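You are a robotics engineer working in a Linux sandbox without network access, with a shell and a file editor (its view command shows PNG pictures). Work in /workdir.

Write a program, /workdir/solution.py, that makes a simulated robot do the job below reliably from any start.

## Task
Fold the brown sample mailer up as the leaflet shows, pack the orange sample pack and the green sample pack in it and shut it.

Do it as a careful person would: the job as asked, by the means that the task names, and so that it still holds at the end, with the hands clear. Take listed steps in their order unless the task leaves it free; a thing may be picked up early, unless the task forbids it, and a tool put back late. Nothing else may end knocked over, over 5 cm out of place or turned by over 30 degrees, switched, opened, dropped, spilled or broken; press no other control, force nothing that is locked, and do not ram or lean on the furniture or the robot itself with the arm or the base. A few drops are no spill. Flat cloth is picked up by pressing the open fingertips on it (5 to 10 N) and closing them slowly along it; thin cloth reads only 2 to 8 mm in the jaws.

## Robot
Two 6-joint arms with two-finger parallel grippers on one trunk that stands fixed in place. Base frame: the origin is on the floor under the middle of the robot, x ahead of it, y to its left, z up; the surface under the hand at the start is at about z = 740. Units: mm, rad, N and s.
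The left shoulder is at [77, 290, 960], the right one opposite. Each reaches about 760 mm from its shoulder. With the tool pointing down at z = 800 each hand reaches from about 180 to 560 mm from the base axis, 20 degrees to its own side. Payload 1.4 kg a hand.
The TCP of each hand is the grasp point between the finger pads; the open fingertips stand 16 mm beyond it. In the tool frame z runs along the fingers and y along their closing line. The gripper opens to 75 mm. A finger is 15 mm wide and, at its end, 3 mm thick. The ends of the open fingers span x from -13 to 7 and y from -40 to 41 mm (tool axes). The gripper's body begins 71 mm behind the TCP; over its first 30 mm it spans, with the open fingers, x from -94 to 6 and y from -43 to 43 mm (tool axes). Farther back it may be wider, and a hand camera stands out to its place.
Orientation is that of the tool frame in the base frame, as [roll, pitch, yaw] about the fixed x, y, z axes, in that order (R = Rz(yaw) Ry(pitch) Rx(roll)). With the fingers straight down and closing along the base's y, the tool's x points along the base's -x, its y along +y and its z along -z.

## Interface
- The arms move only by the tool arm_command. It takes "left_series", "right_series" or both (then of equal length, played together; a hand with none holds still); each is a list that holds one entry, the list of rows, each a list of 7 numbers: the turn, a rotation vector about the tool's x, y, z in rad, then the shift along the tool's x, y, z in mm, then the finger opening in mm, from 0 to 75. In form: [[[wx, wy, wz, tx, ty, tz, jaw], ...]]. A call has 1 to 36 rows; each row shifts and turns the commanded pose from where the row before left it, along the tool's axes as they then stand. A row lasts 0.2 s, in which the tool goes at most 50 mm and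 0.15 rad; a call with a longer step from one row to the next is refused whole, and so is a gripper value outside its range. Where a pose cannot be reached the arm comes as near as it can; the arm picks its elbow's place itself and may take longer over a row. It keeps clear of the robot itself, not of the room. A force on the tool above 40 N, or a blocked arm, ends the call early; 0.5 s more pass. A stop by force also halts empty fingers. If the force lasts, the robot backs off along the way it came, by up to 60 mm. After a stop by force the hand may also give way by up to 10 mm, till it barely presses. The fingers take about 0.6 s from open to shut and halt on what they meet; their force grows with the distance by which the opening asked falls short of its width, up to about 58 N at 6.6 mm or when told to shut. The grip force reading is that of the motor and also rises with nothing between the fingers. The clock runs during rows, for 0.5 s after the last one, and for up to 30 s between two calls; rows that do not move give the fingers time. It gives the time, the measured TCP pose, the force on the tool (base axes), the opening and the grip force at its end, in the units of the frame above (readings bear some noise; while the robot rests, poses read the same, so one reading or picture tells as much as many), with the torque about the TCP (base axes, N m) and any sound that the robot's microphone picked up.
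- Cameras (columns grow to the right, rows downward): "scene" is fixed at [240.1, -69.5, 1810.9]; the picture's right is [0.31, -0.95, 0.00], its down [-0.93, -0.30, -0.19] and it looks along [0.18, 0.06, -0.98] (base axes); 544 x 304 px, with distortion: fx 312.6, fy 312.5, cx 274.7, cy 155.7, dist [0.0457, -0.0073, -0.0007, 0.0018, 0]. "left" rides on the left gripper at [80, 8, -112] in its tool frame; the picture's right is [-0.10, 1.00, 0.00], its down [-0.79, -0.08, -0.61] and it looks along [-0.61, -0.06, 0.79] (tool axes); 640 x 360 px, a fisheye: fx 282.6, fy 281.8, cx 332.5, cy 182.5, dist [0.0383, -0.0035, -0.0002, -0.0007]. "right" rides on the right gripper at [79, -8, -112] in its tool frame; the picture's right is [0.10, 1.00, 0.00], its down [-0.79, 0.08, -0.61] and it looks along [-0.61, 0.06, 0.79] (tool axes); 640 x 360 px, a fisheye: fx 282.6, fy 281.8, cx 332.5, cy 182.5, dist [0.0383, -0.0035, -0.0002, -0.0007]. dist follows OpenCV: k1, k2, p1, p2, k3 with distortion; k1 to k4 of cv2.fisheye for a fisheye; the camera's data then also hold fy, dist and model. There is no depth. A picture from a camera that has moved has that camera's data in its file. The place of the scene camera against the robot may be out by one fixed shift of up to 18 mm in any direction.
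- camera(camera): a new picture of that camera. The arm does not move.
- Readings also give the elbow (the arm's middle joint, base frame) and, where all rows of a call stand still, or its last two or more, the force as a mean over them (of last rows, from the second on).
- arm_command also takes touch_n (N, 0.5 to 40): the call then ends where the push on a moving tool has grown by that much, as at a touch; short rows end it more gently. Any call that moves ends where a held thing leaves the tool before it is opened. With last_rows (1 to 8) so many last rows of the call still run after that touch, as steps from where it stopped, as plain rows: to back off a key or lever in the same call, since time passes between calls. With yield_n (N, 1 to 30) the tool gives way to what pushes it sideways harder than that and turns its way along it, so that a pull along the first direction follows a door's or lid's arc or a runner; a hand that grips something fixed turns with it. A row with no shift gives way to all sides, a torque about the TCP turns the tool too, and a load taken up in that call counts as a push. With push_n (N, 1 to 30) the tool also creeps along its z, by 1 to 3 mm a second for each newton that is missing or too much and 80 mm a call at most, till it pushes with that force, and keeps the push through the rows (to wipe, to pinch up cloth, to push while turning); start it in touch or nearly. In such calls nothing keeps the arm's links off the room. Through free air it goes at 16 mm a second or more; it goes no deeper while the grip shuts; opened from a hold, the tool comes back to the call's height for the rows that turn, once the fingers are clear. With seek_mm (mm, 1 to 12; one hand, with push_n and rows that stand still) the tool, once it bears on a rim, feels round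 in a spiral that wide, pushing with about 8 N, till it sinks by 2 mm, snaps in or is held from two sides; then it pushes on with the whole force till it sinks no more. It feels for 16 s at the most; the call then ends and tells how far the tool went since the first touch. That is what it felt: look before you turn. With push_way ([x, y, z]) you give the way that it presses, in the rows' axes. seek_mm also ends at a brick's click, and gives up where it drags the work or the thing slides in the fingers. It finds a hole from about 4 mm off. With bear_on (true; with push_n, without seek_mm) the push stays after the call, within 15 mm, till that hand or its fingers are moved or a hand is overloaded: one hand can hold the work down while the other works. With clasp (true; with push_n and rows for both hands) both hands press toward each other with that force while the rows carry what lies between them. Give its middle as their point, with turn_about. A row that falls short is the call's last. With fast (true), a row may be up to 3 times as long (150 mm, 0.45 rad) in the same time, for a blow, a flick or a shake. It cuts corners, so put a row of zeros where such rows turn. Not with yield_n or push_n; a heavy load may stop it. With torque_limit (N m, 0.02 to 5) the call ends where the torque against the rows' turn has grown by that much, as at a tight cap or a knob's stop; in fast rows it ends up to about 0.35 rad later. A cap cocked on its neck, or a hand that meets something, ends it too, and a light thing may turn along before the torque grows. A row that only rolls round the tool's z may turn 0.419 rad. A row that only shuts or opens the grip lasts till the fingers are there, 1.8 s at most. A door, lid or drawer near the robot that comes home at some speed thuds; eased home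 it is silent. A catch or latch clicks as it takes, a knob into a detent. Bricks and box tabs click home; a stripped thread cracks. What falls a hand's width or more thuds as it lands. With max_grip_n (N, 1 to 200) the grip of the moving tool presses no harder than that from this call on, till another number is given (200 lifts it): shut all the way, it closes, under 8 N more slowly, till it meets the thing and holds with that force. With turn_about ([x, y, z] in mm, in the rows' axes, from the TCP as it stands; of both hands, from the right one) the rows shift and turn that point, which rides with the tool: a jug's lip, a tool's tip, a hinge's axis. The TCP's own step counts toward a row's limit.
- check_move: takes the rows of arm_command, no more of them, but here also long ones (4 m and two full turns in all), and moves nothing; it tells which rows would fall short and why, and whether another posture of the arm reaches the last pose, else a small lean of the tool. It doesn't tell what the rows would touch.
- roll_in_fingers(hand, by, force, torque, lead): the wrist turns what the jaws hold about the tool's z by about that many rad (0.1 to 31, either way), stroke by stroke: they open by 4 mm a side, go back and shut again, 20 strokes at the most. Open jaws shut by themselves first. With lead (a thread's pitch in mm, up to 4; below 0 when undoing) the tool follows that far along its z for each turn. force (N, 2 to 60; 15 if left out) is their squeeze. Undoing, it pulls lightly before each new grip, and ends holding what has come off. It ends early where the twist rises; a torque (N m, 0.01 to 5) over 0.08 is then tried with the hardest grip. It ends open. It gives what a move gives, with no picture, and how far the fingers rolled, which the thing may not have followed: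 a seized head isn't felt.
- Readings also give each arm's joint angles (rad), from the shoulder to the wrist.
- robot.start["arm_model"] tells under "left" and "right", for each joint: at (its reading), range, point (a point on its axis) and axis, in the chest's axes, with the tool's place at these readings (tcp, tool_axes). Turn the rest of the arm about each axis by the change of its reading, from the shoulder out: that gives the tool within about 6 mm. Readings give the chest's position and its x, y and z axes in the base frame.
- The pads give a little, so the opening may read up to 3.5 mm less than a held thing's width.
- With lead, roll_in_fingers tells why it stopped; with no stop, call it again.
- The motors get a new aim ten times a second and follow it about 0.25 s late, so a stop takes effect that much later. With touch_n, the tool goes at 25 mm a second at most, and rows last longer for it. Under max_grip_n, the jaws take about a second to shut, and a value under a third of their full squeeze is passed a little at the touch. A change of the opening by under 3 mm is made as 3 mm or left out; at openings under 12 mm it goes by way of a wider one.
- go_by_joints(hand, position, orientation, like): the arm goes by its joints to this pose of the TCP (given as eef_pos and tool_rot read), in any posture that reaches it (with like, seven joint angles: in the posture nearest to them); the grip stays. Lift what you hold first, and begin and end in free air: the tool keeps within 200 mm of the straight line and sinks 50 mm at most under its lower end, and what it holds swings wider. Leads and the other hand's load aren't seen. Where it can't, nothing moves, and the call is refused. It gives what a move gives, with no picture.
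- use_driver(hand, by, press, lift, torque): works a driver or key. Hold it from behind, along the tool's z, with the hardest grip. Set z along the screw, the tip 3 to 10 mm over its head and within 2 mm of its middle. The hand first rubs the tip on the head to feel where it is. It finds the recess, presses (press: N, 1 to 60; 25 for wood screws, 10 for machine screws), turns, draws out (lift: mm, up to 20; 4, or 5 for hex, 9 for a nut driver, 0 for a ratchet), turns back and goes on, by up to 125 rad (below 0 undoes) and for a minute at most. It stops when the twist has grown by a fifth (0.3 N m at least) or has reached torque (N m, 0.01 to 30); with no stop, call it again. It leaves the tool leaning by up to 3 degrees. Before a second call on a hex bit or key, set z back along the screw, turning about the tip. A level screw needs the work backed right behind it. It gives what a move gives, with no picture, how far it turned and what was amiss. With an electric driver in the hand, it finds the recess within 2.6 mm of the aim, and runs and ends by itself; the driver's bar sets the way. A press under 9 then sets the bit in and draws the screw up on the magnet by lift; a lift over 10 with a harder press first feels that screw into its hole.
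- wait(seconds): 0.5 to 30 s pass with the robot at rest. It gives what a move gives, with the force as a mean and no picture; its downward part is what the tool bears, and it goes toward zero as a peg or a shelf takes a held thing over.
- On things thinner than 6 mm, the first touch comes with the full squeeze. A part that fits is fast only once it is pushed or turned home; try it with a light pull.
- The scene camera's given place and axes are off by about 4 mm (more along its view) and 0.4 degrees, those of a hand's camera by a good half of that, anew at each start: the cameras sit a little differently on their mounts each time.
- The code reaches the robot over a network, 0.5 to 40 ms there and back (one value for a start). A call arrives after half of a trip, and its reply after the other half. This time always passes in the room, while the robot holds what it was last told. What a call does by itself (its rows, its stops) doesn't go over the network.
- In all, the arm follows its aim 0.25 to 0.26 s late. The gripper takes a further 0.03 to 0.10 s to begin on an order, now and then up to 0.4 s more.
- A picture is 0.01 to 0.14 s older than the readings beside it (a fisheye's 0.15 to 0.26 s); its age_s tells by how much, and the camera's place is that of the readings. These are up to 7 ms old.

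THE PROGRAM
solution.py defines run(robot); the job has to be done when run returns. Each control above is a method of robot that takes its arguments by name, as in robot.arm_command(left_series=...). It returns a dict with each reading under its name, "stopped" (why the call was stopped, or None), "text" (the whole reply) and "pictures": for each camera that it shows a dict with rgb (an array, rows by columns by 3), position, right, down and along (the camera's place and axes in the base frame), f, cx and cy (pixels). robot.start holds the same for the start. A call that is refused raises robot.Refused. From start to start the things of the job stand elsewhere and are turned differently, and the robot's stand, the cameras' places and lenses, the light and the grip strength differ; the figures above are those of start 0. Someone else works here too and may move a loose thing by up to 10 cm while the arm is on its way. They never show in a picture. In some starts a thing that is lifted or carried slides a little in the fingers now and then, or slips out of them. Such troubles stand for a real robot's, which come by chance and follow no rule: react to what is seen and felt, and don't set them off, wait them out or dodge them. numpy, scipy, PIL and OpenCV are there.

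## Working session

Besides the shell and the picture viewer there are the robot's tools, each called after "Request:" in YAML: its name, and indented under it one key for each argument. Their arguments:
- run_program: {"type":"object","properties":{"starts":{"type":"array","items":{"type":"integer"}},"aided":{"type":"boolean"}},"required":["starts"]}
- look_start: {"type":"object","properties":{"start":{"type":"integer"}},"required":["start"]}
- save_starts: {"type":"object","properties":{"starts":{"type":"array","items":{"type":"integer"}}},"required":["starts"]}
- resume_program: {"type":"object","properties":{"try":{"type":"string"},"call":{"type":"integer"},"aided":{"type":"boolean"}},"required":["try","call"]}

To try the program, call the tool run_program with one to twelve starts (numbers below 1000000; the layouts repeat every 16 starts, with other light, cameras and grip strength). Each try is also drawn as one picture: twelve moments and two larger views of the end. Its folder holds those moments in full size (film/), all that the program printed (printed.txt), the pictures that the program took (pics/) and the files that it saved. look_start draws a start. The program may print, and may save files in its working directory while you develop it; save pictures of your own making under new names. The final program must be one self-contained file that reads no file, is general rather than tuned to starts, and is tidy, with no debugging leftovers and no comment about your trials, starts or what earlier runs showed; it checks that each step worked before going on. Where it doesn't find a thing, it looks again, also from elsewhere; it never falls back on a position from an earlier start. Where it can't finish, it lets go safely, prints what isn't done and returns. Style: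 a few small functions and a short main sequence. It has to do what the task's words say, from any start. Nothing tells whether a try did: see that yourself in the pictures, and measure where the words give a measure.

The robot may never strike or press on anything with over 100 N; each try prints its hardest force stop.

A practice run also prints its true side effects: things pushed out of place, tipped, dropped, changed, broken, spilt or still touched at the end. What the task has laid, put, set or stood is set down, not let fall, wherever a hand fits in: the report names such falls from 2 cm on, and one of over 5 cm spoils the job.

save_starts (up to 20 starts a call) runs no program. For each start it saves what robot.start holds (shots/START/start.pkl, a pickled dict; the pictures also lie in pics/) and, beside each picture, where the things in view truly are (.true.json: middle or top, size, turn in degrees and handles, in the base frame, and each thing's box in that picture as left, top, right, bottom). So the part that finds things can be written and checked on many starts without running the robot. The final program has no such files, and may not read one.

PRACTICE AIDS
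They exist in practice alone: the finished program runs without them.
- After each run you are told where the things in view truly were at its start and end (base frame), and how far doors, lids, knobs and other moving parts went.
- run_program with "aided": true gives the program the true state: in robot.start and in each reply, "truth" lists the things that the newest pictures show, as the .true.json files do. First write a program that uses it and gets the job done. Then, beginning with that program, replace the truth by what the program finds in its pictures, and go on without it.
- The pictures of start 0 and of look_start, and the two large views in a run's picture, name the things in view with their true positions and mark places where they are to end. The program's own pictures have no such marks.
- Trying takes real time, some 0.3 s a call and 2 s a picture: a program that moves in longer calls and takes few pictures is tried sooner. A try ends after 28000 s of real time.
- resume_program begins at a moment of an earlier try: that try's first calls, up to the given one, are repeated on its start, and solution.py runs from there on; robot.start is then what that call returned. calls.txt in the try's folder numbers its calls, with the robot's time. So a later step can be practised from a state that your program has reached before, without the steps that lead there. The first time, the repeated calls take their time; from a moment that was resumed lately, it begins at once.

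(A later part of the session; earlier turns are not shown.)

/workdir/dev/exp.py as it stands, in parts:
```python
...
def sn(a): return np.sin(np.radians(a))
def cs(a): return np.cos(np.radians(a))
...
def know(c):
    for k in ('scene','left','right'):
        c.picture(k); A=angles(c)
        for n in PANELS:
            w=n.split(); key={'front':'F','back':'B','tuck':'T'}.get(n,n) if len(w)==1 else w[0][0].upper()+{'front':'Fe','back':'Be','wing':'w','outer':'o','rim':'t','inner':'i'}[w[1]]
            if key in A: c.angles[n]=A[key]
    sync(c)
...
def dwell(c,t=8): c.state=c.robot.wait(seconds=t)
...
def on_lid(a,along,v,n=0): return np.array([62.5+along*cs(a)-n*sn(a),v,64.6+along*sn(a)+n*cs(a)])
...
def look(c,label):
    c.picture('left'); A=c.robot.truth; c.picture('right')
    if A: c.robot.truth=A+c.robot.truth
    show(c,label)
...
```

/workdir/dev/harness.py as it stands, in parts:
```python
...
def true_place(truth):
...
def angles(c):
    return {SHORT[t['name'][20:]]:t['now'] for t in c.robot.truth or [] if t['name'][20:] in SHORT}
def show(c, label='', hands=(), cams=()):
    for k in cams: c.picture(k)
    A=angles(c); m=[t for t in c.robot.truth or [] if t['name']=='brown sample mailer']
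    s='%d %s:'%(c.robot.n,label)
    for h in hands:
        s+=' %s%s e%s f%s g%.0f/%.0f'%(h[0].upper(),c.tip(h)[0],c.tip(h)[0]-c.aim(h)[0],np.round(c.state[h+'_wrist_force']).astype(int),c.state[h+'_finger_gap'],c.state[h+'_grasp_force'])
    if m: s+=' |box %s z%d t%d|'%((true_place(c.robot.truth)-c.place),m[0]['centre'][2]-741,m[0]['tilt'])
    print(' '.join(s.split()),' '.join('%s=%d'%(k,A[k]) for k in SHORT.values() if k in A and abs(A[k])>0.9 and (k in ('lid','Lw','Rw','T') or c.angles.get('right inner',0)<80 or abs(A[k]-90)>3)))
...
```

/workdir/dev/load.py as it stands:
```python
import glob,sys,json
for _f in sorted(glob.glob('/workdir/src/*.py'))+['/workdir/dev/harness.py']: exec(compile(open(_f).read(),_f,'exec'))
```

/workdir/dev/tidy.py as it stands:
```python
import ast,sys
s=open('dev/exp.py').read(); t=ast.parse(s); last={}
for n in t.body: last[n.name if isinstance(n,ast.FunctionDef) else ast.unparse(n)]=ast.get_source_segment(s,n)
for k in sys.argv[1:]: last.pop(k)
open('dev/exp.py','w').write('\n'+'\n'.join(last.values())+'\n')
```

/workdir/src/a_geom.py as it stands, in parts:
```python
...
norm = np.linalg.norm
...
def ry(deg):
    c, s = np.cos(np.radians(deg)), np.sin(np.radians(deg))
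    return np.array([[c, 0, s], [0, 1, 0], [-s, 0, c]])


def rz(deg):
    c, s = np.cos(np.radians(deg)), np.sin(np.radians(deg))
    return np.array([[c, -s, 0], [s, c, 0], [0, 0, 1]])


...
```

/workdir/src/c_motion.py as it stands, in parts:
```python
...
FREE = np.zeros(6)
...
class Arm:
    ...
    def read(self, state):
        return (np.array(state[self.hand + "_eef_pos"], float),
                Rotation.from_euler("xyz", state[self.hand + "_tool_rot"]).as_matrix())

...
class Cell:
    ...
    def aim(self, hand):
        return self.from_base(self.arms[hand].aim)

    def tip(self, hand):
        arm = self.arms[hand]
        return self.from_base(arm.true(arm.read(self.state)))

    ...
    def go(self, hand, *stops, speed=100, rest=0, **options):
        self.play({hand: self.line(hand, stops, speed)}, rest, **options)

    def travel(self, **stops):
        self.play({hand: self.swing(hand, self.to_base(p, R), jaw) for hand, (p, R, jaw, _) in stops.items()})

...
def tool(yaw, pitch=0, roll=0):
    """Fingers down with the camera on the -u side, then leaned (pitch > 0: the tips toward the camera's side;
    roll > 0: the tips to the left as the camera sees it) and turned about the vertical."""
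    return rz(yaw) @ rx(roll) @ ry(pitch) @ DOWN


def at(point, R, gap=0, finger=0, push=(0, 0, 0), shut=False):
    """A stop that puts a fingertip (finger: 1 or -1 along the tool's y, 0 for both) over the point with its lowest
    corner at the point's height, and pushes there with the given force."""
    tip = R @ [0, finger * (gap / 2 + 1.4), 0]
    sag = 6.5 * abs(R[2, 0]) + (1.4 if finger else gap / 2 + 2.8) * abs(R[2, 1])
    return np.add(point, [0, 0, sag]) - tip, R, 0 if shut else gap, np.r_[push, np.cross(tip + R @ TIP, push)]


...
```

```bash
cd /workdir && cat dev/harness.py dev/build.py dev/dry.py dev/p.sh dev/e.py dev/end.py dev/crop.py; cat src/b_vision.py
```

```text
# ================= DEV HARNESS
import pickle, base64, traceback
np.set_printoptions(precision=1, suppress=True, linewidth=200)
REF={'left outer wall':(0,98.2),'right outer wall':(0,-98.2),'back wall':(61.5,0),'front wall':(-61.5,0)}
SHORT={'left outer wall':'Lo','left wall top':'Lt','left inner wall':'Li','right outer wall':'Ro','right wall top':'Rt','right inner wall':'Ri','front wall':'F','back wall':'B','left front ear':'LFe','right front ear':'RFe','left back ear':'LBe','right back ear':'RBe','lid':'lid','left lid wing':'Lw','right lid wing':'Rw','tuck flap':'T'}
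class Spy:
    def __init__(s, robot, n=0):
        s.r=robot; s.start=robot.start; s.n=n; s.Refused=robot.Refused; s.truth=robot.start.get('truth'); s.pics=[]; s.cell=None; s.log=[]
    def __getattr__(s, name):
        def f(**kw):
            r=getattr(s.r,name)(**kw); s.n+=1
            if r.get('truth'): s.truth=r['truth']
            for k in r:
                if not k.startswith(('left_','right_','chest','left joints','right joints')) and k not in('time','text','truth','pictures','stops so far') and not k.startswith('stopped in') and r[k] and 'left the tool' not in str(r[k]): print('  [call %d %s: %s]'%(s.n,k,str(r[k])[:62]))
            for l in r.get('text','').split('\n'):
                if 0: print('  [call %d %s]'%(s.n,l[:150]))
            if name=='arm_command': s.log.append(dict(n=s.n,state={k:v for k,v in r.items() if k not in('pictures','text')},told={h:a.told for h,a in s.cell.arms.items()},hands=[k[:-7] for k in kw if 'series' in k]))
            if name=='camera':
                c=s.cell; h=kw['camera']
                s.pics.append(dict(n=s.n,cam=h,pic=r['pictures'][h],truth=r.get('truth'),cell=dump(c)))
            return r
        return f
def dump(c):
    d={k:v for k,v in c.__dict__.items() if k not in('robot','arms','state')}
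    return pickle.dumps((d,{h:a.__dict__ for h,a in c.arms.items()},{k:v for k,v in c.state.items() if k not in('pictures','text','truth')}))
def true_place(truth):
    a=[];b=[]
    for t in truth or []:
        if t['name'][20:] in REF: a.append(REF[t['name'][20:]]); b.append(t['pivot'][:2])
        if t['name']=='brown sample mailer': m=t
    if not truth: return None
    if len(a)<3: return np.array([*m['centre'][:2],m['yaw']+90])
    a=np.array(a)@[1,1j];b=np.array(b)@[1,1j]; w=np.angle(((b-b.mean())*np.conj(a-a.mean())).sum()); c=b.mean()-np.exp(1j*w)*a.mean()
    return np.array([c.real,c.imag,np.degrees(w)])
def angles(c):
    return {SHORT[t['name'][20:]]:t['now'] for t in c.robot.truth or [] if t['name'][20:] in SHORT}
def show(c, label='', hands=(), cams=()):
    for k in cams: c.picture(k)
    A=angles(c); m=[t for t in c.robot.truth or [] if t['name']=='brown sample mailer']
    s='%d %s:'%(c.robot.n,label)
    for h in hands:
        s+=' %s%s e%s f%s g%.0f/%.0f'%(h[0].upper(),c.tip(h)[0],c.tip(h)[0]-c.aim(h)[0],np.round(c.state[h+'_wrist_force']).astype(int),c.state[h+'_finger_gap'],c.state[h+'_grasp_force'])
    if m: s+=' |box %s z%d t%d|'%((true_place(c.robot.truth)-c.place),m[0]['centre'][2]-741,m[0]['tilt'])
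    print(' '.join(s.split()),' '.join('%s=%d'%(k,A[k]) for k in SHORT.values() if k in A and abs(A[k])>0.9 and (k in ('lid','Lw','Rw','T') or c.angles.get('right inner',0)<80 or abs(A[k]-90)>3)))
def run_stages(robot, stages, saved=None):
    spy=Spy(robot); c=Cell(spy); spy.cell=c; ck={}
    if saved:
        n,blob=pickle.loads(base64.b64decode(saved)); d,arms,st=pickle.loads(blob)
        c.__dict__.update(d); spy.n=n; c.state=st
        for h in arms: c.arms[h].__dict__.update(arms[h])
    try:
        for name in stages:
            print('==',name,'call',spy.n,'t',c.state['time'])
            eval(name if '(' in name else name+'(c)')
            c.state=spy.wait(seconds=0.5)
            ck[name]=(spy.n,dump(c)); show(c,'after '+name)
    except Exception:
        print('\n'.join(l[:160] for l in traceback.format_exc().split('\n') if not l.startswith('    '))[-500:])
    pickle.dump(ck,open('ck.pkl','wb')); pickle.dump(spy.pics,open('pics.pkl','wb')); pickle.dump(spy.log,open('log.pkl','wb'))
# usage: build.py [-r rundir stage] stage1 stage2 ...
import sys,glob,pickle,base64,os
a=sys.argv[1:]; saved=None
if a[0]=='-r':
    ck=pickle.load(open(glob.glob(f'runs/{a[1]}*')[0]+'/ck.pkl','rb')); print('resume',os.path.basename(glob.glob(f'runs/{a[1]}*')[0]),'call',ck[a[2]][0])
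    saved=base64.b64encode(pickle.dumps(ck[a[2]])).decode(); a=a[3:]
s=''.join(open(f).read() for f in sorted(glob.glob('src/*.py'))+['dev/harness.py','dev/exp.py'])
s+=f'\ndef run(robot):\n    run_stages(robot,{a!r},{saved!r})\n'
compile(s,'solution.py','exec'); open('solution.py','w').write(s)
if saved and not os.environ.get('NODRY'):
    G={'__name__':'x'}; exec(open('dev/dry.py').read(),G); G['dry'](a,saved=saved)
# ideal robot; prints limits and clearances.  usage: dry.py x y yaw stage...
exec(open('/workdir/dev/load.py').read()); exec(open('/workdir/dev/model.py').read()); exec(open('/workdir/dev/exp.py').read())
import collections
GRID={}
for _n,(_,_,_,_o) in PANELS.items():
    _o=np.array(_o,np.float32); _g=[(u,v,1.5) for u in np.arange(-130,305,9.) for v in np.arange(-230,231,9.) if cv2.pointPolygonTest(_o,(u,v),False)>0]
    GRID[_n]=np.r_[np.array(_g).reshape(-1,3),edge_samples([_o.astype(float)],5)[0]]
class Fake:
    Refused=Exception; truth=None; n=0; dry=True; cell=None
    def __init__(s):
        s.pose={h:(np.array([290.0,420*SIDE[h],970]),DOWN) for h in SIDE}; s.jaw={h:75 for h in SIDE}; s.t=0; s.start=s.state(); s.worst={}
    def state(s):
        d={'stopped':None,'time':s.t,'text':'','pictures':{k:None for k in('left','right','scene')}}
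        for h in SIDE:
            d[h+'_eef_pos']=s.pose[h][0]; d[h+'_tool_rot']=Rotation.from_matrix(s.pose[h][1]).as_euler('xyz'); d[h+'_finger_gap']=s.jaw[h]; d[h+'_wrist_force']=[0,0,0]
        return d
    def arm_command(s,**kw):
        hs=[h for h in SIDE if h+'_series' in kw]; s.n+=1; s.t+=0.5; c=s.cell
        P={n:compose(c.frame(),p) for n,p in fold(getattr(c,'angles',{})).items() if n}; X={n:GRID[n]@P[n][1].T+P[n][0] for n in P}; X={n:x for n,x in X.items() if x[:,2].max()>TABLE+8}
        for i in range(len(kw[hs[0]+'_series'][0])):
            s.t+=0.2; w={}
            for h in hs:
                r=kw[h+'_series'][0][i]; s.pose[h]=compose(s.pose[h],(np.array(r[3:6]),turn(r[:3]))); s.jaw[h]=r[6]
                w['body']=min(w.get('body',999),body_gap(SIDE[h],s.pose[h],r[6])); w['room'+h[0]]=joints_for(SIDE[h],s.pose[h])[1]
                true=c.arms[h].aims.pop(0); w['table']=min(w.get('table',999),table_gap(SIDE[h],true,r[6])+6)
                a,b,rad=arm_caps(SIDE[h],true,r[6]); w['tips']=min(w.get('tips',999),a[:4,2].min()-TABLE+9)
                for n,x in X.items():
                    D=segd(a[:,None],b[:,None],x[None],x[None])-rad[:,None]; k=D.min(1).argmin()
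                    w[h[0]+('fin' if k<6 else 'cam' if k in(11,12) else 'body')+':'+n]=D.min()+9
            w['arm']=arm_gap(s.pose['left'],s.jaw['left'],s.pose['right'],s.jaw['right'])
            for k in w: s.worst[k]=min(s.worst.get(k,999),w[k])
        return s.state()
    def wait(s,seconds): s.t+=seconds; return s.state()
    def camera(s,camera): return s.state()
_row=Arm.row
def row(s,pose,jaw,load): s.__dict__.setdefault('aims',[]).append(pose); return _row(s,pose,jaw,load)
Arm.row=row
Cell.settle=lambda *a,**k:None
def show(c,label='',hands=(),cams=()):
    bad={k:int(v)-9*(':' in k)-6*(k=='table') for k,v in c.robot.worst.items() if v<(12 if k[:4]!='room' else 5)}
    if bad: print(label,str(bad).replace("'",''))
    c.robot.worst={}
def angles(c): return collections.defaultdict(float)
def dry(stages,place=None,saved=None):
    c=Cell(Fake()); c.robot.cell=c
    if saved:
        n,blob=pickle.loads(base64.b64decode(saved)); d,arms,st=pickle.loads(blob); c.__dict__.update(d)
        for h in arms: c.arms[h].__dict__.update(arms[h]); c.robot.pose[h]=c.arms[h].told; c.robot.jaw[h]=c.arms[h].jaw
        c.state=c.robot.state()
    else: c.place=np.array(place,float)
    for name in stages: eval(name if '(' in name else name+'(c)'); show(c,'end '+name)
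    print('time',round(c.robot.t))
if __name__=='__main__': dry(sys.argv[4:],sys.argv[1:4])
#!/bin/bash
# p.sh run [from [to]] : printed lines without the noise
grep -v '^==' /workdir/runs/$1*/printed.txt | grep -v ' after ' | sed -n "${2:-1},${3:-999}p" | cut -c1-${4:-230}
# e.py place hand 'angles' expr...
__name__='x'; exec(open('/workdir/dev/Q.py').read()); exec(open('/workdir/dev/exp.py').read())
pl=eval(sys.argv[1]); s=SIDE[sys.argv[2]]; A=eval(sys.argv[3])
for e in sys.argv[4:]: print(e,C(eval(e),A,s,pl))
import sys,glob,cv2,pickle,numpy as np
d=sorted(glob.glob(f'runs/{sys.argv[1]}*'))[0]; im=cv2.imread(d+'/film.png'); cv2.imwrite('v/a.png',im[620:])
L=pickle.load(open(d+'/log.pkl','rb'))
for l in L[-2:]: print(l['n'],{k:v for k,v in l['state'].items() if k.endswith(('pos','force','gap','stopped'))})
import sys,cv2,numpy as np
# usage: crop.py cols scale x0 y0 x1 y1 files...  (crop in the upright picture) -> v/a.png
cols,sc=int(sys.argv[1]),float(sys.argv[2]); x0,y0,x1,y1=map(int,sys.argv[3:7]); ims=[]
for f in sys.argv[7:]:
    im=cv2.imread(f)
    if 'left' in f or 'right' in f: im=im[::-1,::-1].copy()
    im=cv2.resize(im[y0:y1,x0:x1],None,fx=sc,fy=sc,interpolation=cv2.INTER_CUBIC if sc>=1 else cv2.INTER_AREA)
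    cv2.putText(im,f.split('/')[-1][:-4],(3,14),0,0.5,(0,0,255),1); ims.append(im)
while len(ims)%cols: ims.append(np.zeros_like(ims[0]))
cv2.imwrite('v/a.png',np.vstack([np.hstack(ims[i:i+cols]) for i in range(0,len(ims),cols)]))

# ---------------------------------------------------------------- the flat blank
# Mailer frame: origin on the table under the middle of the floor panel, u toward the lid, v to the left.

HALF_OUTLINE = [(-113.5, 3), (-117, 8), (-124, 10), (-124, 94), (-122.2, 94.5), (-119.6, 127.3), (-106.3, 151.3),
                (-68, 151.3), (-65, 148), (-63, 148), (-63, 161), (-59.1, 161.1), (-56, 227.8), (-46, 227.8),
                (-45, 231), (-21, 231), (-20, 227.8), (20, 227.8), (21, 231), (45, 231), (46, 227.8), (56, 227.8),
                (59.1, 161.1), (63, 161), (63, 148), (65, 148), (68, 151.3), (106.3, 151.3), (119.9, 127.3),
                (122.4, 94.5), (127.5, 93), (129, 98), (138, 112.5), (157.5, 129.2), (178.3, 140.4),
                (218.2, 140.4), (237.4, 87.3), (244, 86), (244.1, 82.8), (284, 81.8), (295, 74.6), (300.4, 62.5)]
OUTLINE = np.r_[HALF_OUTLINE, np.array(HALF_OUTLINE)[::-1] * [1, -1]]
SLOT = np.array([(-12.3, -2.2), (12.3, -2.2), (12.3, 2.2), (-12.3, 2.2)])
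SLOTS = [SLOT + (u, v) for u in (-32.3, 32.3) for v in (-90.9, 90.9)]
MOUNT = {"left": (np.array([80.3, 7.8, -112]), turn(np.radians([-28.43, -31.39, 91.8]))),
         "right": (np.array([79.2, -8.5, -112]), turn(np.radians([-30.57, -27.74, 81.1])))}


def edge_samples(polygons, step=4.0):
    """Points along the polygons' sides, and the directions there that lead off the card."""
    points, normals = [], []
    for polygon in polygons:
        for a, b in zip(polygon, np.roll(polygon, -1, 0)):
            n = int(norm(b - a) // step)
            for i in range(n):
                points.append([*(a + (b - a) * (i + 0.5) / n), CARD])
                normals.append(np.array([a[1] - b[1], b[0] - a[0], 0]) / norm(b - a))
    return np.array(points), np.array(normals)


def camera_mount(hand, pics):
    """The camera's pose in the tool frame, from where it sees the two open fingertips."""
    grey = np.max([p["rgb"].mean(2) for p in pics], 0).astype(np.float32)
    tips = []
    for y in (-39.6, 39.6):
        u, v = project(pics[0], MOUNT[hand], [6.5, y, 15.3]).astype(int)
        window = cv2.resize(grey[v - 22:v + 23, u - 22:u + 23], None, fx=5, fy=5, interpolation=cv2.INTER_CUBIC)
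        dark = (window < (np.median(window) + window.min()) / 2).astype(np.uint8)
        _, labels, stats, _ = cv2.connectedComponentsWithStats(dark)
        rows, cols = np.nonzero(labels == 1 + stats[1:, 4].argmax())
        near = (rows > rows.min() + 5) & (rows < rows.min() + 25)
        tips.append([u - 22.4 + cols[near].mean() / 5, v - 22.4 + rows.min() / 5])
    d = rays(pics[0], MOUNT[hand], tips)
    depth = np.linalg.lstsq(np.c_[-d[0], d[1]], [0, 79.2, 0], rcond=None)[0]
    return [6.5, 0, 15.3] - depth @ d / 2, MOUNT[hand][1]


def brownness(rgb):
    c = rgb.astype(np.float32)
    return (c[..., 0] - c[..., 2]) / (c.sum(-1) + 60)


def find_blank(pic, pose):
    """Rough place (x, y, yaw) of the flat blank in one picture, and how well its shape matches there."""
    res = 5.0
    xs, ys = np.arange(-150, 950, res), np.arange(-700, 700, res)
    view = top_view(pic, pose, xs, ys, TABLE + CARD)
    brown, seen = brownness(view), view.max(2) > 70
    brown = (np.clip((brown - np.percentile(brown[seen], 40)) / 0.05, 0, 1) * 2 - 1) * seen
    best = (-1, None)
    for yaw in range(-180, 180, 3):
        shape = cv2.fillPoly(np.zeros((141, 141), np.uint8),
                             [np.round((OUTLINE @ rz(yaw)[:2, :2].T)[:, ::-1] / res + 70).astype(np.int32)], 1)
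        rim = cv2.dilate(shape, np.ones((9, 9))) - shape
        score = cv2.matchTemplate(brown.astype(np.float32), np.float32(shape / shape.sum() - rim / rim.sum()),
                                  cv2.TM_CCORR) / 2
        i, j = np.unravel_index(score.argmax(), score.shape)
        if score[i, j] > best[0]:
            best = score[i, j], np.array([xs[i + 70], ys[j + 70], yaw])
    return best[1], best[0]


def match_edges(pic, pose, points, normals, reach):
    """For each model point the strongest brown-to-grey step within reach pixels along its normal."""
    c = cv2.GaussianBlur(pic["rgb"].astype(np.float32), (0, 0), 0.7)
    dark = cv2.morphologyEx(np.uint8(c[..., 0] < 110), cv2.MORPH_OPEN, np.ones((7, 7)))
    warmth = np.where(cv2.dilate(dark, np.ones((9, 9))), np.nan, c[..., 0] - c[..., 2])
    uv = project(pic, pose, points)
    n = (project(pic, pose, points + np.cross(normals, [0, 0, 1])) - uv)[:, ::-1] * [-1, 1]
    n *= (np.sign(((project(pic, pose, points + normals) - uv) * n).sum(1)) / norm(n, axis=1))[:, None]
    s = np.arange(-reach - 2, reach + 2.01, 0.5)
    X = uv[:, None] + n[:, None] * s[:, None]
    w = map_coordinates(warmth, [X[..., 1], X[..., 0]], order=1, cval=np.nan)
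    step = np.nan_to_num(w[:, :-6] + w[:, 1:-5] + w[:, 2:-4] - w[:, 4:-2] - w[:, 5:-1] - w[:, 6:]) / 3
    i, k = np.arange(len(uv)), step[:, 1:-1].argmax(1) + 1
    a, b, c = step[i, k - 1], step[i, k], step[i, k + 1]
    offset = s[3 + k] + 0.25 * np.clip((c - a) / np.maximum(2 * b - a - c, 1e-6), -1, 1)
    return uv + n * offset[:, None], n, (b > 12) & (b >= np.maximum(a, c)) & (np.minimum(a, c) > 0)


def fit_camera(pic, pose, points, normals, reaches=(40, 25, 15, 8, 4, 2)):
    """Camera pose in the mailer frame that lays the model's edges on the picture's; also the matches."""
    for reach in reaches:
        uv, n, ok = match_edges(pic, pose, points, normals, reach)

        def moved(x):
            return pose[0] + x[:3], turn(x[3:] / 300) @ pose[1]

        fit = least_squares(lambda x: np.r_[((project(pic, moved(x), points[ok]) - uv[ok]) * n[ok]).sum(1), x * 0.02],
                            np.zeros(6), loss="cauchy", f_scale=reach / 6)
        pose = moved(fit.x)
    ok[ok] = abs(fit.fun[:-6]) < 1
    return pose, (points[ok], uv[ok], n[ok])
```

```bash
cd /workdir && ls runs | tail -5; cat runs/093_start15/printed.txt | cut -c1-260 | tail -32
```

```text
089_start15
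090_start15
091_start15
092_start15
093_start15
== bend_wings call 366 t 547.2
374 has wings: L[ 46.3 120.8 124.4] e[-2.8 -0.9 -1.4] f[4 1 0] g3/14 R[ 46.8 -121.5 124.6] e[-2.2 0.1 -1.1] f[ 3 -1 0] g3/22 |box [-1. -1. 0.] z1 t0| Lt=86 lid=3 Lw=13 Rw=14 T=55
379 bent: |box [ 4.8 1. -0.9] z1 t0| Lt=86 lid=3 Lw=118 Rw=19 T=55
384 off: |box [ 1.5 4.5 -0.5] z1 t1| Lt=86 lid=2 Lw=66 Rw=18 T=55
386 pinch: L[ 49.4 54.7 125. ] e[-0.1 2.7 -3.8] f[-1 3 0] g18/1 |box [ 3.2 -3. 0.9] z1 t0| Lt=86 lid=3 Lw=154 Rw=21 T=55
388 : |box [ 3.2 -2.9 0.9] z1 t0| Lt=86 lid=3 Lw=154 Rw=21 T=55
392 bent: |box [ 3.5 1.5 -0.6] z1 t1| Lt=86 lid=3 Lw=158 Rw=117 T=55
397 off: |box [ 4.8 -9. 0.2] z1 t1| Lt=86 lid=2 Lw=152 Rw=67 T=55
399 pinch: R[ 49.7 -54.1 126.2] e[ 0.2 -2.1 -2.6] f[ 0 -3 2] g18/1 |box [ 2.5 1.8 -1.3] z1 t0| Lt=86 lid=2 Lw=158 Rw=154 T=55
401 : |box [ 2.5 1.9 -1.2] z1 t0| Lt=86 lid=2 Lw=158 Rw=154 T=55
404 dwelt: |box [ 2.5 2. -1.2] z1 t0| Lt=86 lid=2 Lw=158 Rw=154 T=55
407 off: |box [7.5 4.5 0.6] z0 t0| Lt=86 lid=1 Lw=94 Rw=90 T=55
410 later: |box [7.5 4.5 0.6] z0 t0| Lt=86 lid=1 Lw=94 Rw=90 T=55
411 after bend_wings: |box [7.5 4.5 0.6] z0 t0| Lt=86 lid=1 Lw=94 Rw=90 T=55
== shut call 411 t 615.8
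417 ready: |box [0. 0. 0.] z0 t0| Lt=86 lid=1 Lw=94 Rw=90 T=55
421 on: |box [0. 0. 0.] z1 t0| Lt=86 lid=4 Lw=94 Rw=90 T=102
424 on: |box [ 0. 0.1 -0. ] z0 t0| Lt=86 lid=2 Lw=94 Rw=90 T=100
426 100: R[ 24.4 -2.4 171.7] e[-5.8 2.6 4.4] f[5 1 4] g36/1 |box [ 0.3 0.1 -0.3] z0 t0| Lt=86 lid=12 Lw=94 Rw=90 T=97
428 110: R[ 6.8 -4. 159. ] e[-6.8 1. 2.7] f[4 1 2] g42/1 |box [ 0.3 0. -0.2] z0 t0| Lt=86 lid=23 Lw=94 Rw=90 T=94
430 120: R[ -4.4 -4. 145.5] e[-4.1 1. 1.8] f[ 0 -1 0] g45/0 |box [ 4.3 0.3 -0.3] z0 t0| Lt=86 lid=34 Lw=94 Rw=90 T=93
432 130: R[-15.6 -3.9 133.1] e[-4.3 1.1 1.4] f[2 2 2] g45/0 |box [ 4.5 0.2 -0.4] z0 t0| Lt=86 lid=42 Lw=94 Rw=90 T=94
436 block: |box [ 5.6 0.1 -0.1] z0 t0| Lt=86 lid=42 Lw=94 Rw=90 T=93
438 140: R[-25.7 -4.8 119.7] e[-5.6 0.2 1.5] f[2 1 4] g44/1 |box [ 5.2 0.1 -0.2] z0 t0| Lt=86 lid=51 Lw=94 Rw=90 T=90
440 150: R[-34.5 -5.4 102.2] e[-8.1 -0.4 -1.4] f[1 0 1] g44/1 |box [ 5.3 0. -0.2] z0 t0| Lt=86 lid=63 Lw=94 Rw=90 T=84
442 157: R[-35.9 -5.4 94. ] e[-5.7 -0.4 -1.3] f[-1 -1 4] g44/1 |box [ 5.3 0. -0.2] z0 t0| Lt=86 lid=67 Lw=94 Rw=90 T=84
444 165: R[-37.7 -4.4 84.6] e[-3.7 0.6 -0.9] f[-1 -1 4] g44/1 |box [ 5.3 0. -0.2] z0 t0| Lt=86 lid=74 Lw=94 Rw=90 T=80
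446 172: R[-37.5 -2.6 78. ] e[-1.4 2.4 0.2] f[-4 -2 3] g44/0 |box [ 5.8 0.5 -0.3] z0 t0| Lt=86 lid=79 Lw=94 Rw=90 T=69
448 180: R[-35.8 -1.6 72.2] e[1.1 3.4 3.4] f[-5 -4 5] g44/0 |box [ 6. 0.5 -0.1] z0 t0| Lt=86 lid=84 Lw=94 Rw=90 T=59
455 end: |box [0. 0. 0.] z0 t0| Lt=86 Lw=94 Rw=90 T=66
456 after shut: |box [0. 0. 0.] z0 t0| Lt=86 Lw=94 Rw=90 T=66
```

```bash
cd /workdir && ls runs/093_start15/pics | grep -v json | tail -24 | tr '\n' ' '; python3 dev/crop.py 3 1.0 120 20 520 360 $(ls runs/093_start15/pics/*right.png | tail -13 | head -12 | awk 'NR%2==0')
```

```text
478_scene.png 479_left.png 480_right.png 482_left.png 483_right.png 486_left.png 487_right.png 489_left.png 490_right.png 492_right.png 494_right.png 496_right.png 498_right.png 501_left.png 502_right.png 504_right.png 506_right.png 508_right.png 510_right.png 512_right.png 514_right.png 520_scene.png 521_left.png 522_right.png 
```

View /workdir/v/a.png

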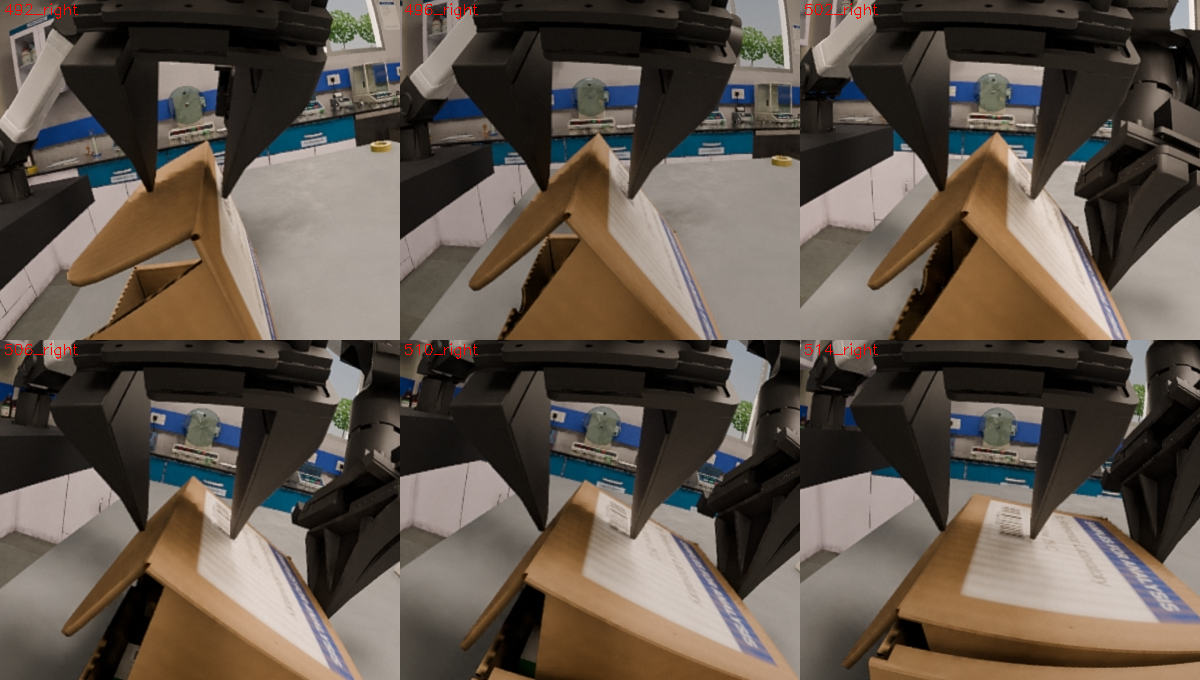

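```bash
cd /workdir && cat >> dev/exp.py <<'EOF'

def corner(a,T=108,wide=0,v=-5):
    d=np.interp(a,[95,120,150,165,180],[32,38,36,22,0]); A,A0=(on_lid(a,119.4+d*cs(t)+1.5*sn(t),v,d*sn(t)-1.5*cs(t)) for t in (T,T if a>99 else 108)); B=on_lid(a,np.interp(a,[90,120,150],[99,90,84]),v,-1.5)
    R=ry(np.degrees(np.arctan2(A0[2]-B[2],B[0]-A0[0]))-wide/3-max(0,110-a)/3)@tool(90,-40); gap=norm(A0-B)+wide
    return A-R[:,1]*gap/2+[0,0,3.5],R,gap,FREE
def shut(c):
    know(c); a=c.angles['back']+c.angles['lid']; h='right'; L=ry(15)@tool(-90,-35)
    c.travel(right=at([20,-180,215],tool(90,-35),60),left=at([70,190,120],L)); look(c,'ready')
    c.go(h,(corner(a,45,22)[0]+[-30,-60,22],*corner(a,45,22)[1:]),(corner(a,45,22)[0]+[8,0,22],*corner(a,45,22)[1:])); c.go(h,*[corner(a,T,22) for T in (45,65,85,108)],speed=40); c.angles['tuck']=108; c.go(h,corner(a),speed=40); look(c,'on')
    for b in (100,110,120,130,140,150,157,165,172,180):
        if b==140: c.go('left',at([110,40,60],L),at([100,15,35],L)); c.go('left',at([62,15,35],L,push=(-3,0,0)),speed=40); look(c,'block')
        T=np.interp(b,[95,130,158,180],[108,124,124,95]); c.angles.update({'lid':b-90,'tuck':T,'left wing':88,'right wing':88}); c.go(h,corner((a+b)/2,T),corner(b,T),speed=40); a=b; show(c,b,[h],[h])
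        if norm(c.tip(h)[0]-c.aim(h)[0])>25: return
def home(c):
    h='right'; R=tool(90,-40); L=ry(15)@tool(-90,-35); j=c.arms[h].jaw
    for f in (5,12,20): c.go(h,at([-48,-5,66],R,j,1,(0,0,-f)),speed=30,rest=2); show(c,f,[h],[h])
    for z in (67,72,85,120): c.go(h,at([-48,-5,z],R,j,1),speed=30,rest=2); show(c,z,[h],[h])
    c.go('left',at([100,30,50],L),at([100,150,120],L)); dwell(c,10); look(c,'end')
EOF
python3 dev/tidy.py; python3 dev/build.py -r 093 bend_wings shut home
```

```text
resume 093_start15 call 411
on {rfin:lid: 2, rfin:tuck: -2}
100 {rfin:tuck: 0}
110 {rfin:tuck: -2}
120 {rfin:tuck: -3}
130 {rfin:tuck: -2}
block {lfin:back: -3, lfin:lid: 0}
140 {rfin:lid: 1, rfin:tuck: -3}
150 {rfin:lid: -1, rfin:tuck: -3}
157 {rfin:lid: 1, rfin:tuck: -2}
165 {rfin:lid: -4, rfin:tuck: -3}
172 {rfin:lid: -4, rfin:tuck: -3}
end {rooml: 3}
time 46
```

Request:
resume_program:
  try: "093_start15"
  call: 411
  aided: true

```text
start 15: the program ran to its end; ended at 673 s after 58 calls; force stops 0; side effects: none; picture: runs/094_start15/film.png
truly, at the start (base frame, mm): brown sample mailer middle [391.0, 93.0, 741.0], turned -108.0 degrees; orange sample pack middle [458.0, 483.0, 749.0], turned 11.0 degrees; brown sample mailer inside top [394.0, 92.0, 743.0], turned -108.0 degrees; green sample pack middle [363.0, -279.0, 749.0], turned 155.0 degrees; brown sample mailer right inner wall middle [331.0, -96.0, 741.0], turned to 0.0 degrees (shut 90.0, open 0.0); brown sample mailer right wall top middle [341.0, -64.0, 741.0], turned to 0.0 degrees (shut 90.0, open 0.0); brown sample mailer right outer wall middle [352.0, -31.0, 741.0], turned to 0.0 degrees (shut 90.0, open 0.0); brown sample mailer left front ear middle [340.0, 238.0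, 741.0], turned to -0.0 degrees (shut 90.0, open 0.0); brown sample mailer right front ear middle [266.0, 4.0, 741.0], turned to -0.0 degrees (shut 90.0, open 0.0); brown sample mailer right back ear middle [441.0, -51.0, 741.0], turned to 0.0 degrees (shut 90.0, open 0.0); brown sample mailer left outer wall middle [430.0, 217.0, 741.0], turned to 0.0 degrees (shut 90.0, open 0.0); brown sample mailer front wall middle [302.0, 121.0, 741.0], turned to 0.0 degrees (shut 90.0, open 0.0); brown sample mailer left wall top middle [440.0, 251.0, 741.0], turned to 0.0 degrees (shut 90.0, open 0.0); brown sample mailer left inner wall middle [451.0, 283.0, 741.0], turned to 0.0 degrees (shut 90.0, open 0.0); brown sample mailer right lid wing middle [534.0, -68.0, 741.0], turned to 0.0 degrees (shut 90.0, open 0.0); brown sample mailer left back ear middle [515.0, 183.0, 741.0], turned to 0.0 degrees (shut 90.0, open 0.0)
truly, at the end (base frame, mm): brown sample mailer middle [384.0, 7.0, 741.0], turned -80.0 degrees; green sample pack middle [383.0, -30.0, 752.0], turned -170.0 degrees; brown sample mailer lid middle [387.0, 7.0, 812.0], turned to 83.5 degrees (shut 90.0, open 0.0); brown sample mailer tuck flap middle [328.0, -4.0, 791.0], turned to 94.9 degrees (shut 90.0, open 0.0); brown sample mailer right wall top middle [402.0, -87.0, 805.0], turned to 87.9 degrees (shut 90.0, open 0.0); brown sample mailer front wall middle [324.0, -5.0, 773.0], turned to 89.5 degrees (shut 90.0, open 0.0); brown sample mailer right lid wing middle [399.0, -79.0, 789.0], turned to 90.8 degrees (shut 90.0, open 0.0); brown sample mailer left wall top middle [367.0, 100.0, 805.0], turned to 86.7 degrees (shut 90.0, open 0.0); brown sample mailer back wall middle [445.0, 18.0, 773.0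], turned to 89.5 degrees (shut 90.0, open 0.0); brown sample mailer right inner wall middle [401.0, -83.0, 774.0], turned to 91.4 degrees (shut 90.0, open 0.0); brown sample mailer left lid wing middle [368.0, 90.0, 789.0], turned to 94.4 degrees (shut 90.0, open 0.0); brown sample mailer right front ear middle [368.0, -93.0, 772.0], turned to 89.5 degrees (shut 90.0, open 0.0); brown sample mailer right outer wall middle [402.0, -90.0, 773.0], turned to 89.6 degrees (shut 90.0, open 0.0); brown sample mailer left outer wall middle [367.0, 104.0, 773.0], turned to 89.6 degrees (shut 90.0, open 0.0); mailer leaflet middle [860.0, 96.0, 873.0], turned -102.0 degrees
truly, parts that move: brown sample mailer right inner wall turns from 90 (shut) to 0 (open) degrees: 0 at the start, 0 to 91.4 on the way, 91.4 at the end; brown sample mailer right wall top turns from 90 (shut) to 0 (open) degrees: 0 at the start, 0 to 88.1 on the way, 87.9 at the end; brown sample mailer right outer wall turns from 90 (shut) to 0 (open) degrees: 0 at the start, 0 to 89.6 on the way, 89.6 at the end; brown sample mailer left front ear turns from 90 (shut) to 0 (open) degrees: -0 at the start, -0 to 89.5 on the way, 89.5 at the end; brown sample mailer right front ear turns from 90 (shut) to 0 (open) degrees: -0 at the start, -0 to 89.5 on the way, 89.5 at the end; brown sample mailer right back ear turns from 90 (shut) to 0 (open) degrees: 0 at the start, 0 to 89.5 on the way, 89.5 at the end; brown sample mailer left outer wall turns from 90 (shut) to 0 (open) degrees: 0 at the start, 0 to 89.6 on the way, 89.6 at the end; brown sample mailer front wall turns from 90 (shut) to 0 (open) degrees: 0 at the start, 0 to 89.5 on the way, 89.5 at the end
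== shut call 411 t 615.8
417 ready: |box [0. 0. 0.] z0 t0| Lt=86 lid=1 Lw=94 Rw=90 T=55
422 on: |box [19.3 7.5 -9. ] z0 t0| Lt=86 lid=11 Lw=94 Rw=90 T=89
424 100: R[ 23.5 -4.8 169.8] e[-6.5 0.2 2.2] f[5 1 4] g35/1 |box [19.3 7.5 -9. ] z0 t0| Lt=86 lid=21 Lw=94 Rw=90 T=86
426 110: R[ 8. -3.9 157.9] e[-5.7 1.1 1.8] f[3 1 2] g37/0 |box [20.3 7.5 -8.6] z0 t0| Lt=86 lid=30 Lw=94 Rw=90 T=86
428 120: R[ -3.5 -4.9 144.5] e[-4. 0.1 1.3] f[3 2 1] g37/0 |box [24. 7.1 -8.3] z0 t0| Lt=86 lid=39 Lw=94 Rw=90 T=86
430 130: R[-12.3 -4.1 131.1] e[-2.8 0.9 0.8] f[3 2 0] g35/2 |box [28.5 6.2 -6.8] z0 t0| Lt=86 lid=48 Lw=94 Rw=90 T=86
434 block: |box [7.5 3.6 0.8] z1 t0| Lt=86 lid=41 Lw=94 Rw=90 T=111
436 140: R[-23.8 -3. 116.7] e[-5.5 2. 0.2] f[-1 1 4] g35/2 |box [6.1 3.5 1.3] z0 t0| Lt=86 lid=51 Lw=94 Rw=90 T=109
438 150: R[-31.6 -3.5 100. ] e[-6.9 1.5 -1.6] f[-4 -2 6] g35/3 |box [6.1 3.5 1.3] z0 t0| Lt=86 lid=61 Lw=94 Rw=90 T=108
442 157: R[-33.1 -2.6 92.5] e[-4.4 2.4 -1.4] f[-7 -3 4] g34/3 |box [5.1 4.1 1.8] z0 t0| Lt=86 lid=66 Lw=94 Rw=90 T=110
445 165: R[-36.2 -2.2 84.9] e[-1.8 2.8 0.7] f[-3 0 0] g35/4 |box [2.8 4.5 2.6] z0 t0| Lt=86 lid=72 Lw=94 Rw=90 T=108
447 172: R[-41.7 -1.6 78.6] e[-3.6 3.4 1.5] f[-5 -3 3] g36/3 |box [-0.9 5.5 4.2] z0 t0| Lt=86 lid=78 Lw=94 Rw=90 T=99
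449 180: R[-42.3 0. 76. ] e[-2.3 5. 7.2] f[-7 -6 14] g36/1 |box [-2.2 6. 4.5] z0 t0| Lt=86 lid=83 Lw=94 Rw=90 T=95
450 after shut: |box [-2.2 6. 4.5] z0 t0| Lt=86 lid=83 Lw=94 Rw=90 T=95
== home call 450 t 647.8
452 5: R[-38.9 -0.9 76.8] e[-10.8 4.1 6.6] f[-7 -7 19] g35/0 |box [-2.2 6. 4.5] z0 t0| Lt=86 lid=85 Lw=94 Rw=90 T=93
454 12: R[-41.8 -1.1 74.4] e[-13.6 3.9 4.2] f[-5 -5 26] g37/0 |box [-2.2 6.3 4.5] z0 t0| Lt=86 lid=85 Lw=94 Rw=90 T=93
456 20: R[-44.7 -3.7 68.4] e[-16.6 1.3 -1.8] f[-8 -6 33] g37/0 |box [-2.2 6.3 4.5] z0 t0| Lt=86 lid=85 Lw=94 Rw=90 T=93
458 67: R[-38. -0.1 78.5] e[-9.9 4.9 7.3] f[-5 -3 7] g38/0 |box [-2.2 6.3 4.5] z0 t0| Lt=86 lid=84 Lw=94 Rw=90 T=93
460 72: R[-37.1 -0.5 79.8] e[-9. 4.5 3.6] f[0 2 1] g38/1 |box [-2.2 6. 4.7] z0 t0| Lt=86 lid=84 Lw=94 Rw=90 T=93
462 85: R[-31. -4. 89.4] e[-2.9 1. 0.2] f[-1 1 -2] g38/0 |box [-14. 0.3 11.8] z0 t0| Lt=86 lid=83 Lw=94 Rw=90 T=94
464 120: R[-28.7 -3.4 123.7] e[-0.6 1.6 -0.5] f[ 0 1 -2] g38/0 |box [-14. 0.3 11.8] z0 t0| Lt=86 lid=83 Lw=94 Rw=90 T=94
468 end: |box [-14. 0. 11.9] z0 t0| Lt=86 lid=83 Lw=94 Rw=90 T=94
469 after home: |box [-14. 0. 11.9] z0 t0| Lt=86 lid=83 Lw=94 Rw=90 T=94
```

```bash
cd /workdir && cat > dev/packs.py <<'EOF'
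exec(open('/workdir/dev/load.py').read()); exec(open('/workdir/dev/harness.py').read())
import sys,glob
for r in sys.argv[1:]:
    last={}
    for P in pickle.load(open(glob.glob(f'runs/{r}*')[0]+'/pics.pkl','rb')):
        T=P['truth'] or []
        if not any(t['name']=='brown sample mailer' for t in T): continue
        pl=true_place(T)
        for t in T:
            if 'pack' in t['name']:
                x=np.r_[(rz(-pl[2])@(np.array(t['centre'])-[*pl[:2],740])),(t['yaw']-pl[2]+90)%180-90]
                if norm(x-last.get(t['name'],0))>2: print(r,P['n'],t['name'][:5],x); last[t['name']]=x
EOF
python3 dev/packs.py 080 090 093 094; python3 dev/end.py 094
```

```text
080 274 orang [ 15.2 458.8   9.   16. ]
080 274 green [ -12.8 -308.6    9.   -20. ]
080 287 green [  -8.3 -309.2  117.   -20. ]
080 289 green [  2.  -25.2 114.    1. ]
080 292 green [  0.7 -33.3  12.    0. ]
080 303 orang [ 24.1 458.5   9.   15.7]
080 314 orang [ 31.4 457.9 116.   15.5]
080 316 orang [ -1.5  44.6 116.    4. ]
080 319 orang [-3.  47.4 17.   5. ]
080 322 orang [-2.6 47.3 12.   4.4]
090 334 orang [-2.4 46.9 13.   4.8]
090 334 green [  0.9 -33.9  13.   -0.2]
090 374 orang [-5.6 46.8 13.   6. ]
090 374 green [ -4.8 -33.2  13.    0. ]
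090 391 orang [-6.2 49.5 12.   5.7]
090 391 green [ -5.7 -32.5  12.   -1.3]
090 397 orang [-6.7 53.7 13.   5.1]
090 403 green [ -4.4 -31.2  13.   -1.1]
093 367 orang [-2.6 46.9 12.   4. ]
093 367 green [  0.2 -34.   12.    0. ]
093 374 orang [-4.7 47.9 13.   4. ]
093 374 green [ -4.8 -33.2  13.    0. ]
093 400 orang [-7.2 46.8 13.   4.3]
093 400 green [ -8.6 -34.4  13.   -0.7]
093 406 orang [-8.6 45.7 12.   5. ]
094 412 orang [-8.6 45.7 12.   5. ]
094 412 green [ -9.8 -35.4  12.    0. ]
094 426 orang [-7.  46.5 12.   4. ]
094 433 orang [-7.8 49.  12.   3.6]
094 447 orang [-5.2 49.3 12.   3.3]
094 462 green [ -7.1 -36.1  12.   -0.3]
463 {'stopped': None, 'left_eef_pos': [447.3, 27.4, 793.9], 'left_wrist_force': [3.3, -0.3, 0.1], 'left_mean force': [3.03, -0.69, 0.03], 'left_finger_gap': 0.0, 'left_grasp_force': 43.8, 'right_eef_pos': [369.4, -8.8, 875.9], 'right_wrist_force': [-0.4, 0.6, -2.2], 'right_mean force': [0.29, 0.6, -2.42], 'right_finger_gap': 38.1, 'right_grasp_force': 0.1}
465 {'stopped': None, 'left_eef_pos': [509.6, 159.9, 874.0], 'left_wrist_force': [4.2, -1.5, -2.0], 'left_finger_gap': 0.0, 'left_grasp_force': 43.1, 'right_eef_pos': [369.6, -8.8, 876.3], 'right_wrist_force': [0.6, 1.2, -2.5], 'right_finger_gap': 38.1, 'right_grasp_force': 0.1}
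```

View /workdir/v/a.png

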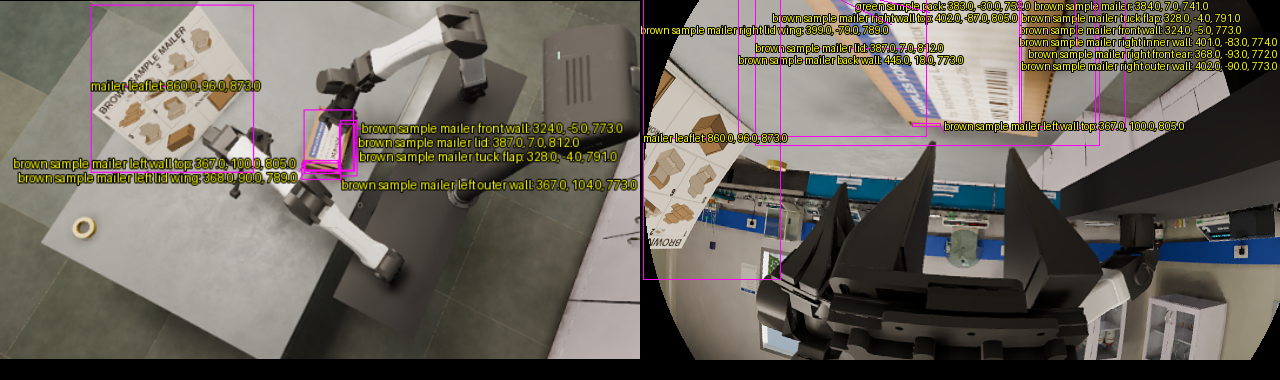

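```bash
cd /workdir && cat dev/Q.py; A="{'front':90,'back':90,'lid':0,'tuck':55,'left wing':90,'right wing':90,**{h+k:90 for h in ('left ','right ') for k in ('outer','rim','inner','front ear','back ear')}}"; python3 dev/e.py 390,5,0 left "$A" "at([66,0,35],ry(15)@tool(-90,-35))" "at([66,0,35],ry(30)@tool(-90,-35))" "at([66,0,35],ry(36)@tool(-90,-35))" "at([66,0,35],ry(20)@tool(-105,-45))" "at([66,0,35],ry(30)@tool(-90,-50))" "at([66,0,35],ry(30)@tool(-70,-35))" "at([66,0,35],ry(30)@tool(-100,-35))" "at([66,0,40],ry(10)@tool(-100,-55))"
```

```text
exec(open('/workdir/dev/load.py').read()); exec(open('/workdir/dev/model.py').read())
sn=lambda a:np.sin(np.radians(a)); cs=lambda a:np.cos(np.radians(a))
def Q(st,s=1,pl=(380,0,0)):
    p,R,j,_=st; P=compose((np.array([pl[0],pl[1],740.]),rz(pl[2])),(p-R@TIP,R)); q,r=joints_for(s,P); return '%s r%d b%d t%d'%(q.round().astype(int),r,body_gap(s,P,j),table_gap(s,P,j))
if __name__=='__main__':
  for nm in ('tool(90,45)','ry(-15)@tool(90,45)','ry(-25)@tool(80,45)','ry(-15)@tool(70,45)'):
    print(nm); R=eval(nm)
    for a,r in((8,200),(45,200),(90,200),(125,200),(125,100)): print('  ',a,Q(at([61.5+r*cs(a),55,r*sn(a)],R)))
GRID={}
for _n,(_,_,_,_o) in PANELS.items():
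    _o=np.array(_o,np.float32); _g=[(u,v,1.5) for u in np.arange(-130,305,5.) for v in np.arange(-230,231,5.) if cv2.pointPolygonTest(_o,(u,v),False)>0]
    GRID[_n]=np.r_[np.array(_g).reshape(-1,3),edge_samples([_o.astype(float)],3)[0]-[0,0,1.5]]
def C(st,ang,s=1,pl=(380,0,0),lim=6):
    p,R,j,_=st; F=(np.array([pl[0],pl[1],740.]),rz(pl[2])); a,b,rad=arm_caps(s,compose(F,(p-R@TIP,R)),j); out={}
    for n,q in fold(ang).items():
        if not n: continue
        q=compose(F,q); x=GRID[n]@q[1].T+q[0]; D=segd(a[:,None],b[:,None],x[None],x[None])-rad[:,None]; k=D.min(1).argmin()
        if D.min()<lim: out[('fin' if k<6 else 'cam' if k in(11,12) else 'body')+':'+n]=int(round(D.min()))
    return Q(st,s,pl)+' '+str(out).replace("'",'')
at([66,0,35],ry(15)@tool(-90,-35)) [ 27  59  61  54  53 -56] r33 b265 t82 {fin:back: 0, body:lid: -11, body:tuck: 4}
at([66,0,35],ry(30)@tool(-90,-35)) [ 25  85  14  91  46 -59] r-12 b212 t74 {fin:back: 1, body:lid: 6}
at([66,0,35],ry(36)@tool(-90,-35)) [ 24  87  14  96  44 -61] r-33 b209 t70 {fin:back: 1}
at([66,0,35],ry(20)@tool(-105,-45)) [ 23  78  31  82  38 -79] r5 b237 t43 {fin:back: 1, body:lid: 4}
at([66,0,35],ry(30)@tool(-90,-50)) [ 21  69  51  62  34 -56] r25 b257 t41 {fin:back: 1, body:lid: -2}
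at([66,0,35],ry(30)@tool(-70,-35)) [ 26  69  44  65  54 -34] r18 b253 t83 {fin:back: 0, body:lid: -7}
at([66,0,35],ry(30)@tool(-100,-35)) [ 25  86  14  98  44 -73] r-31 b210 t62 {fin:back: 1}
at([66,0,40],ry(10)@tool(-100,-55)) [ 21  56  74  42  33 -69] r31 b267 t33 {fin:back: 0, body:lid: -11, body:tuck: 1, body:left wing: -5}
```

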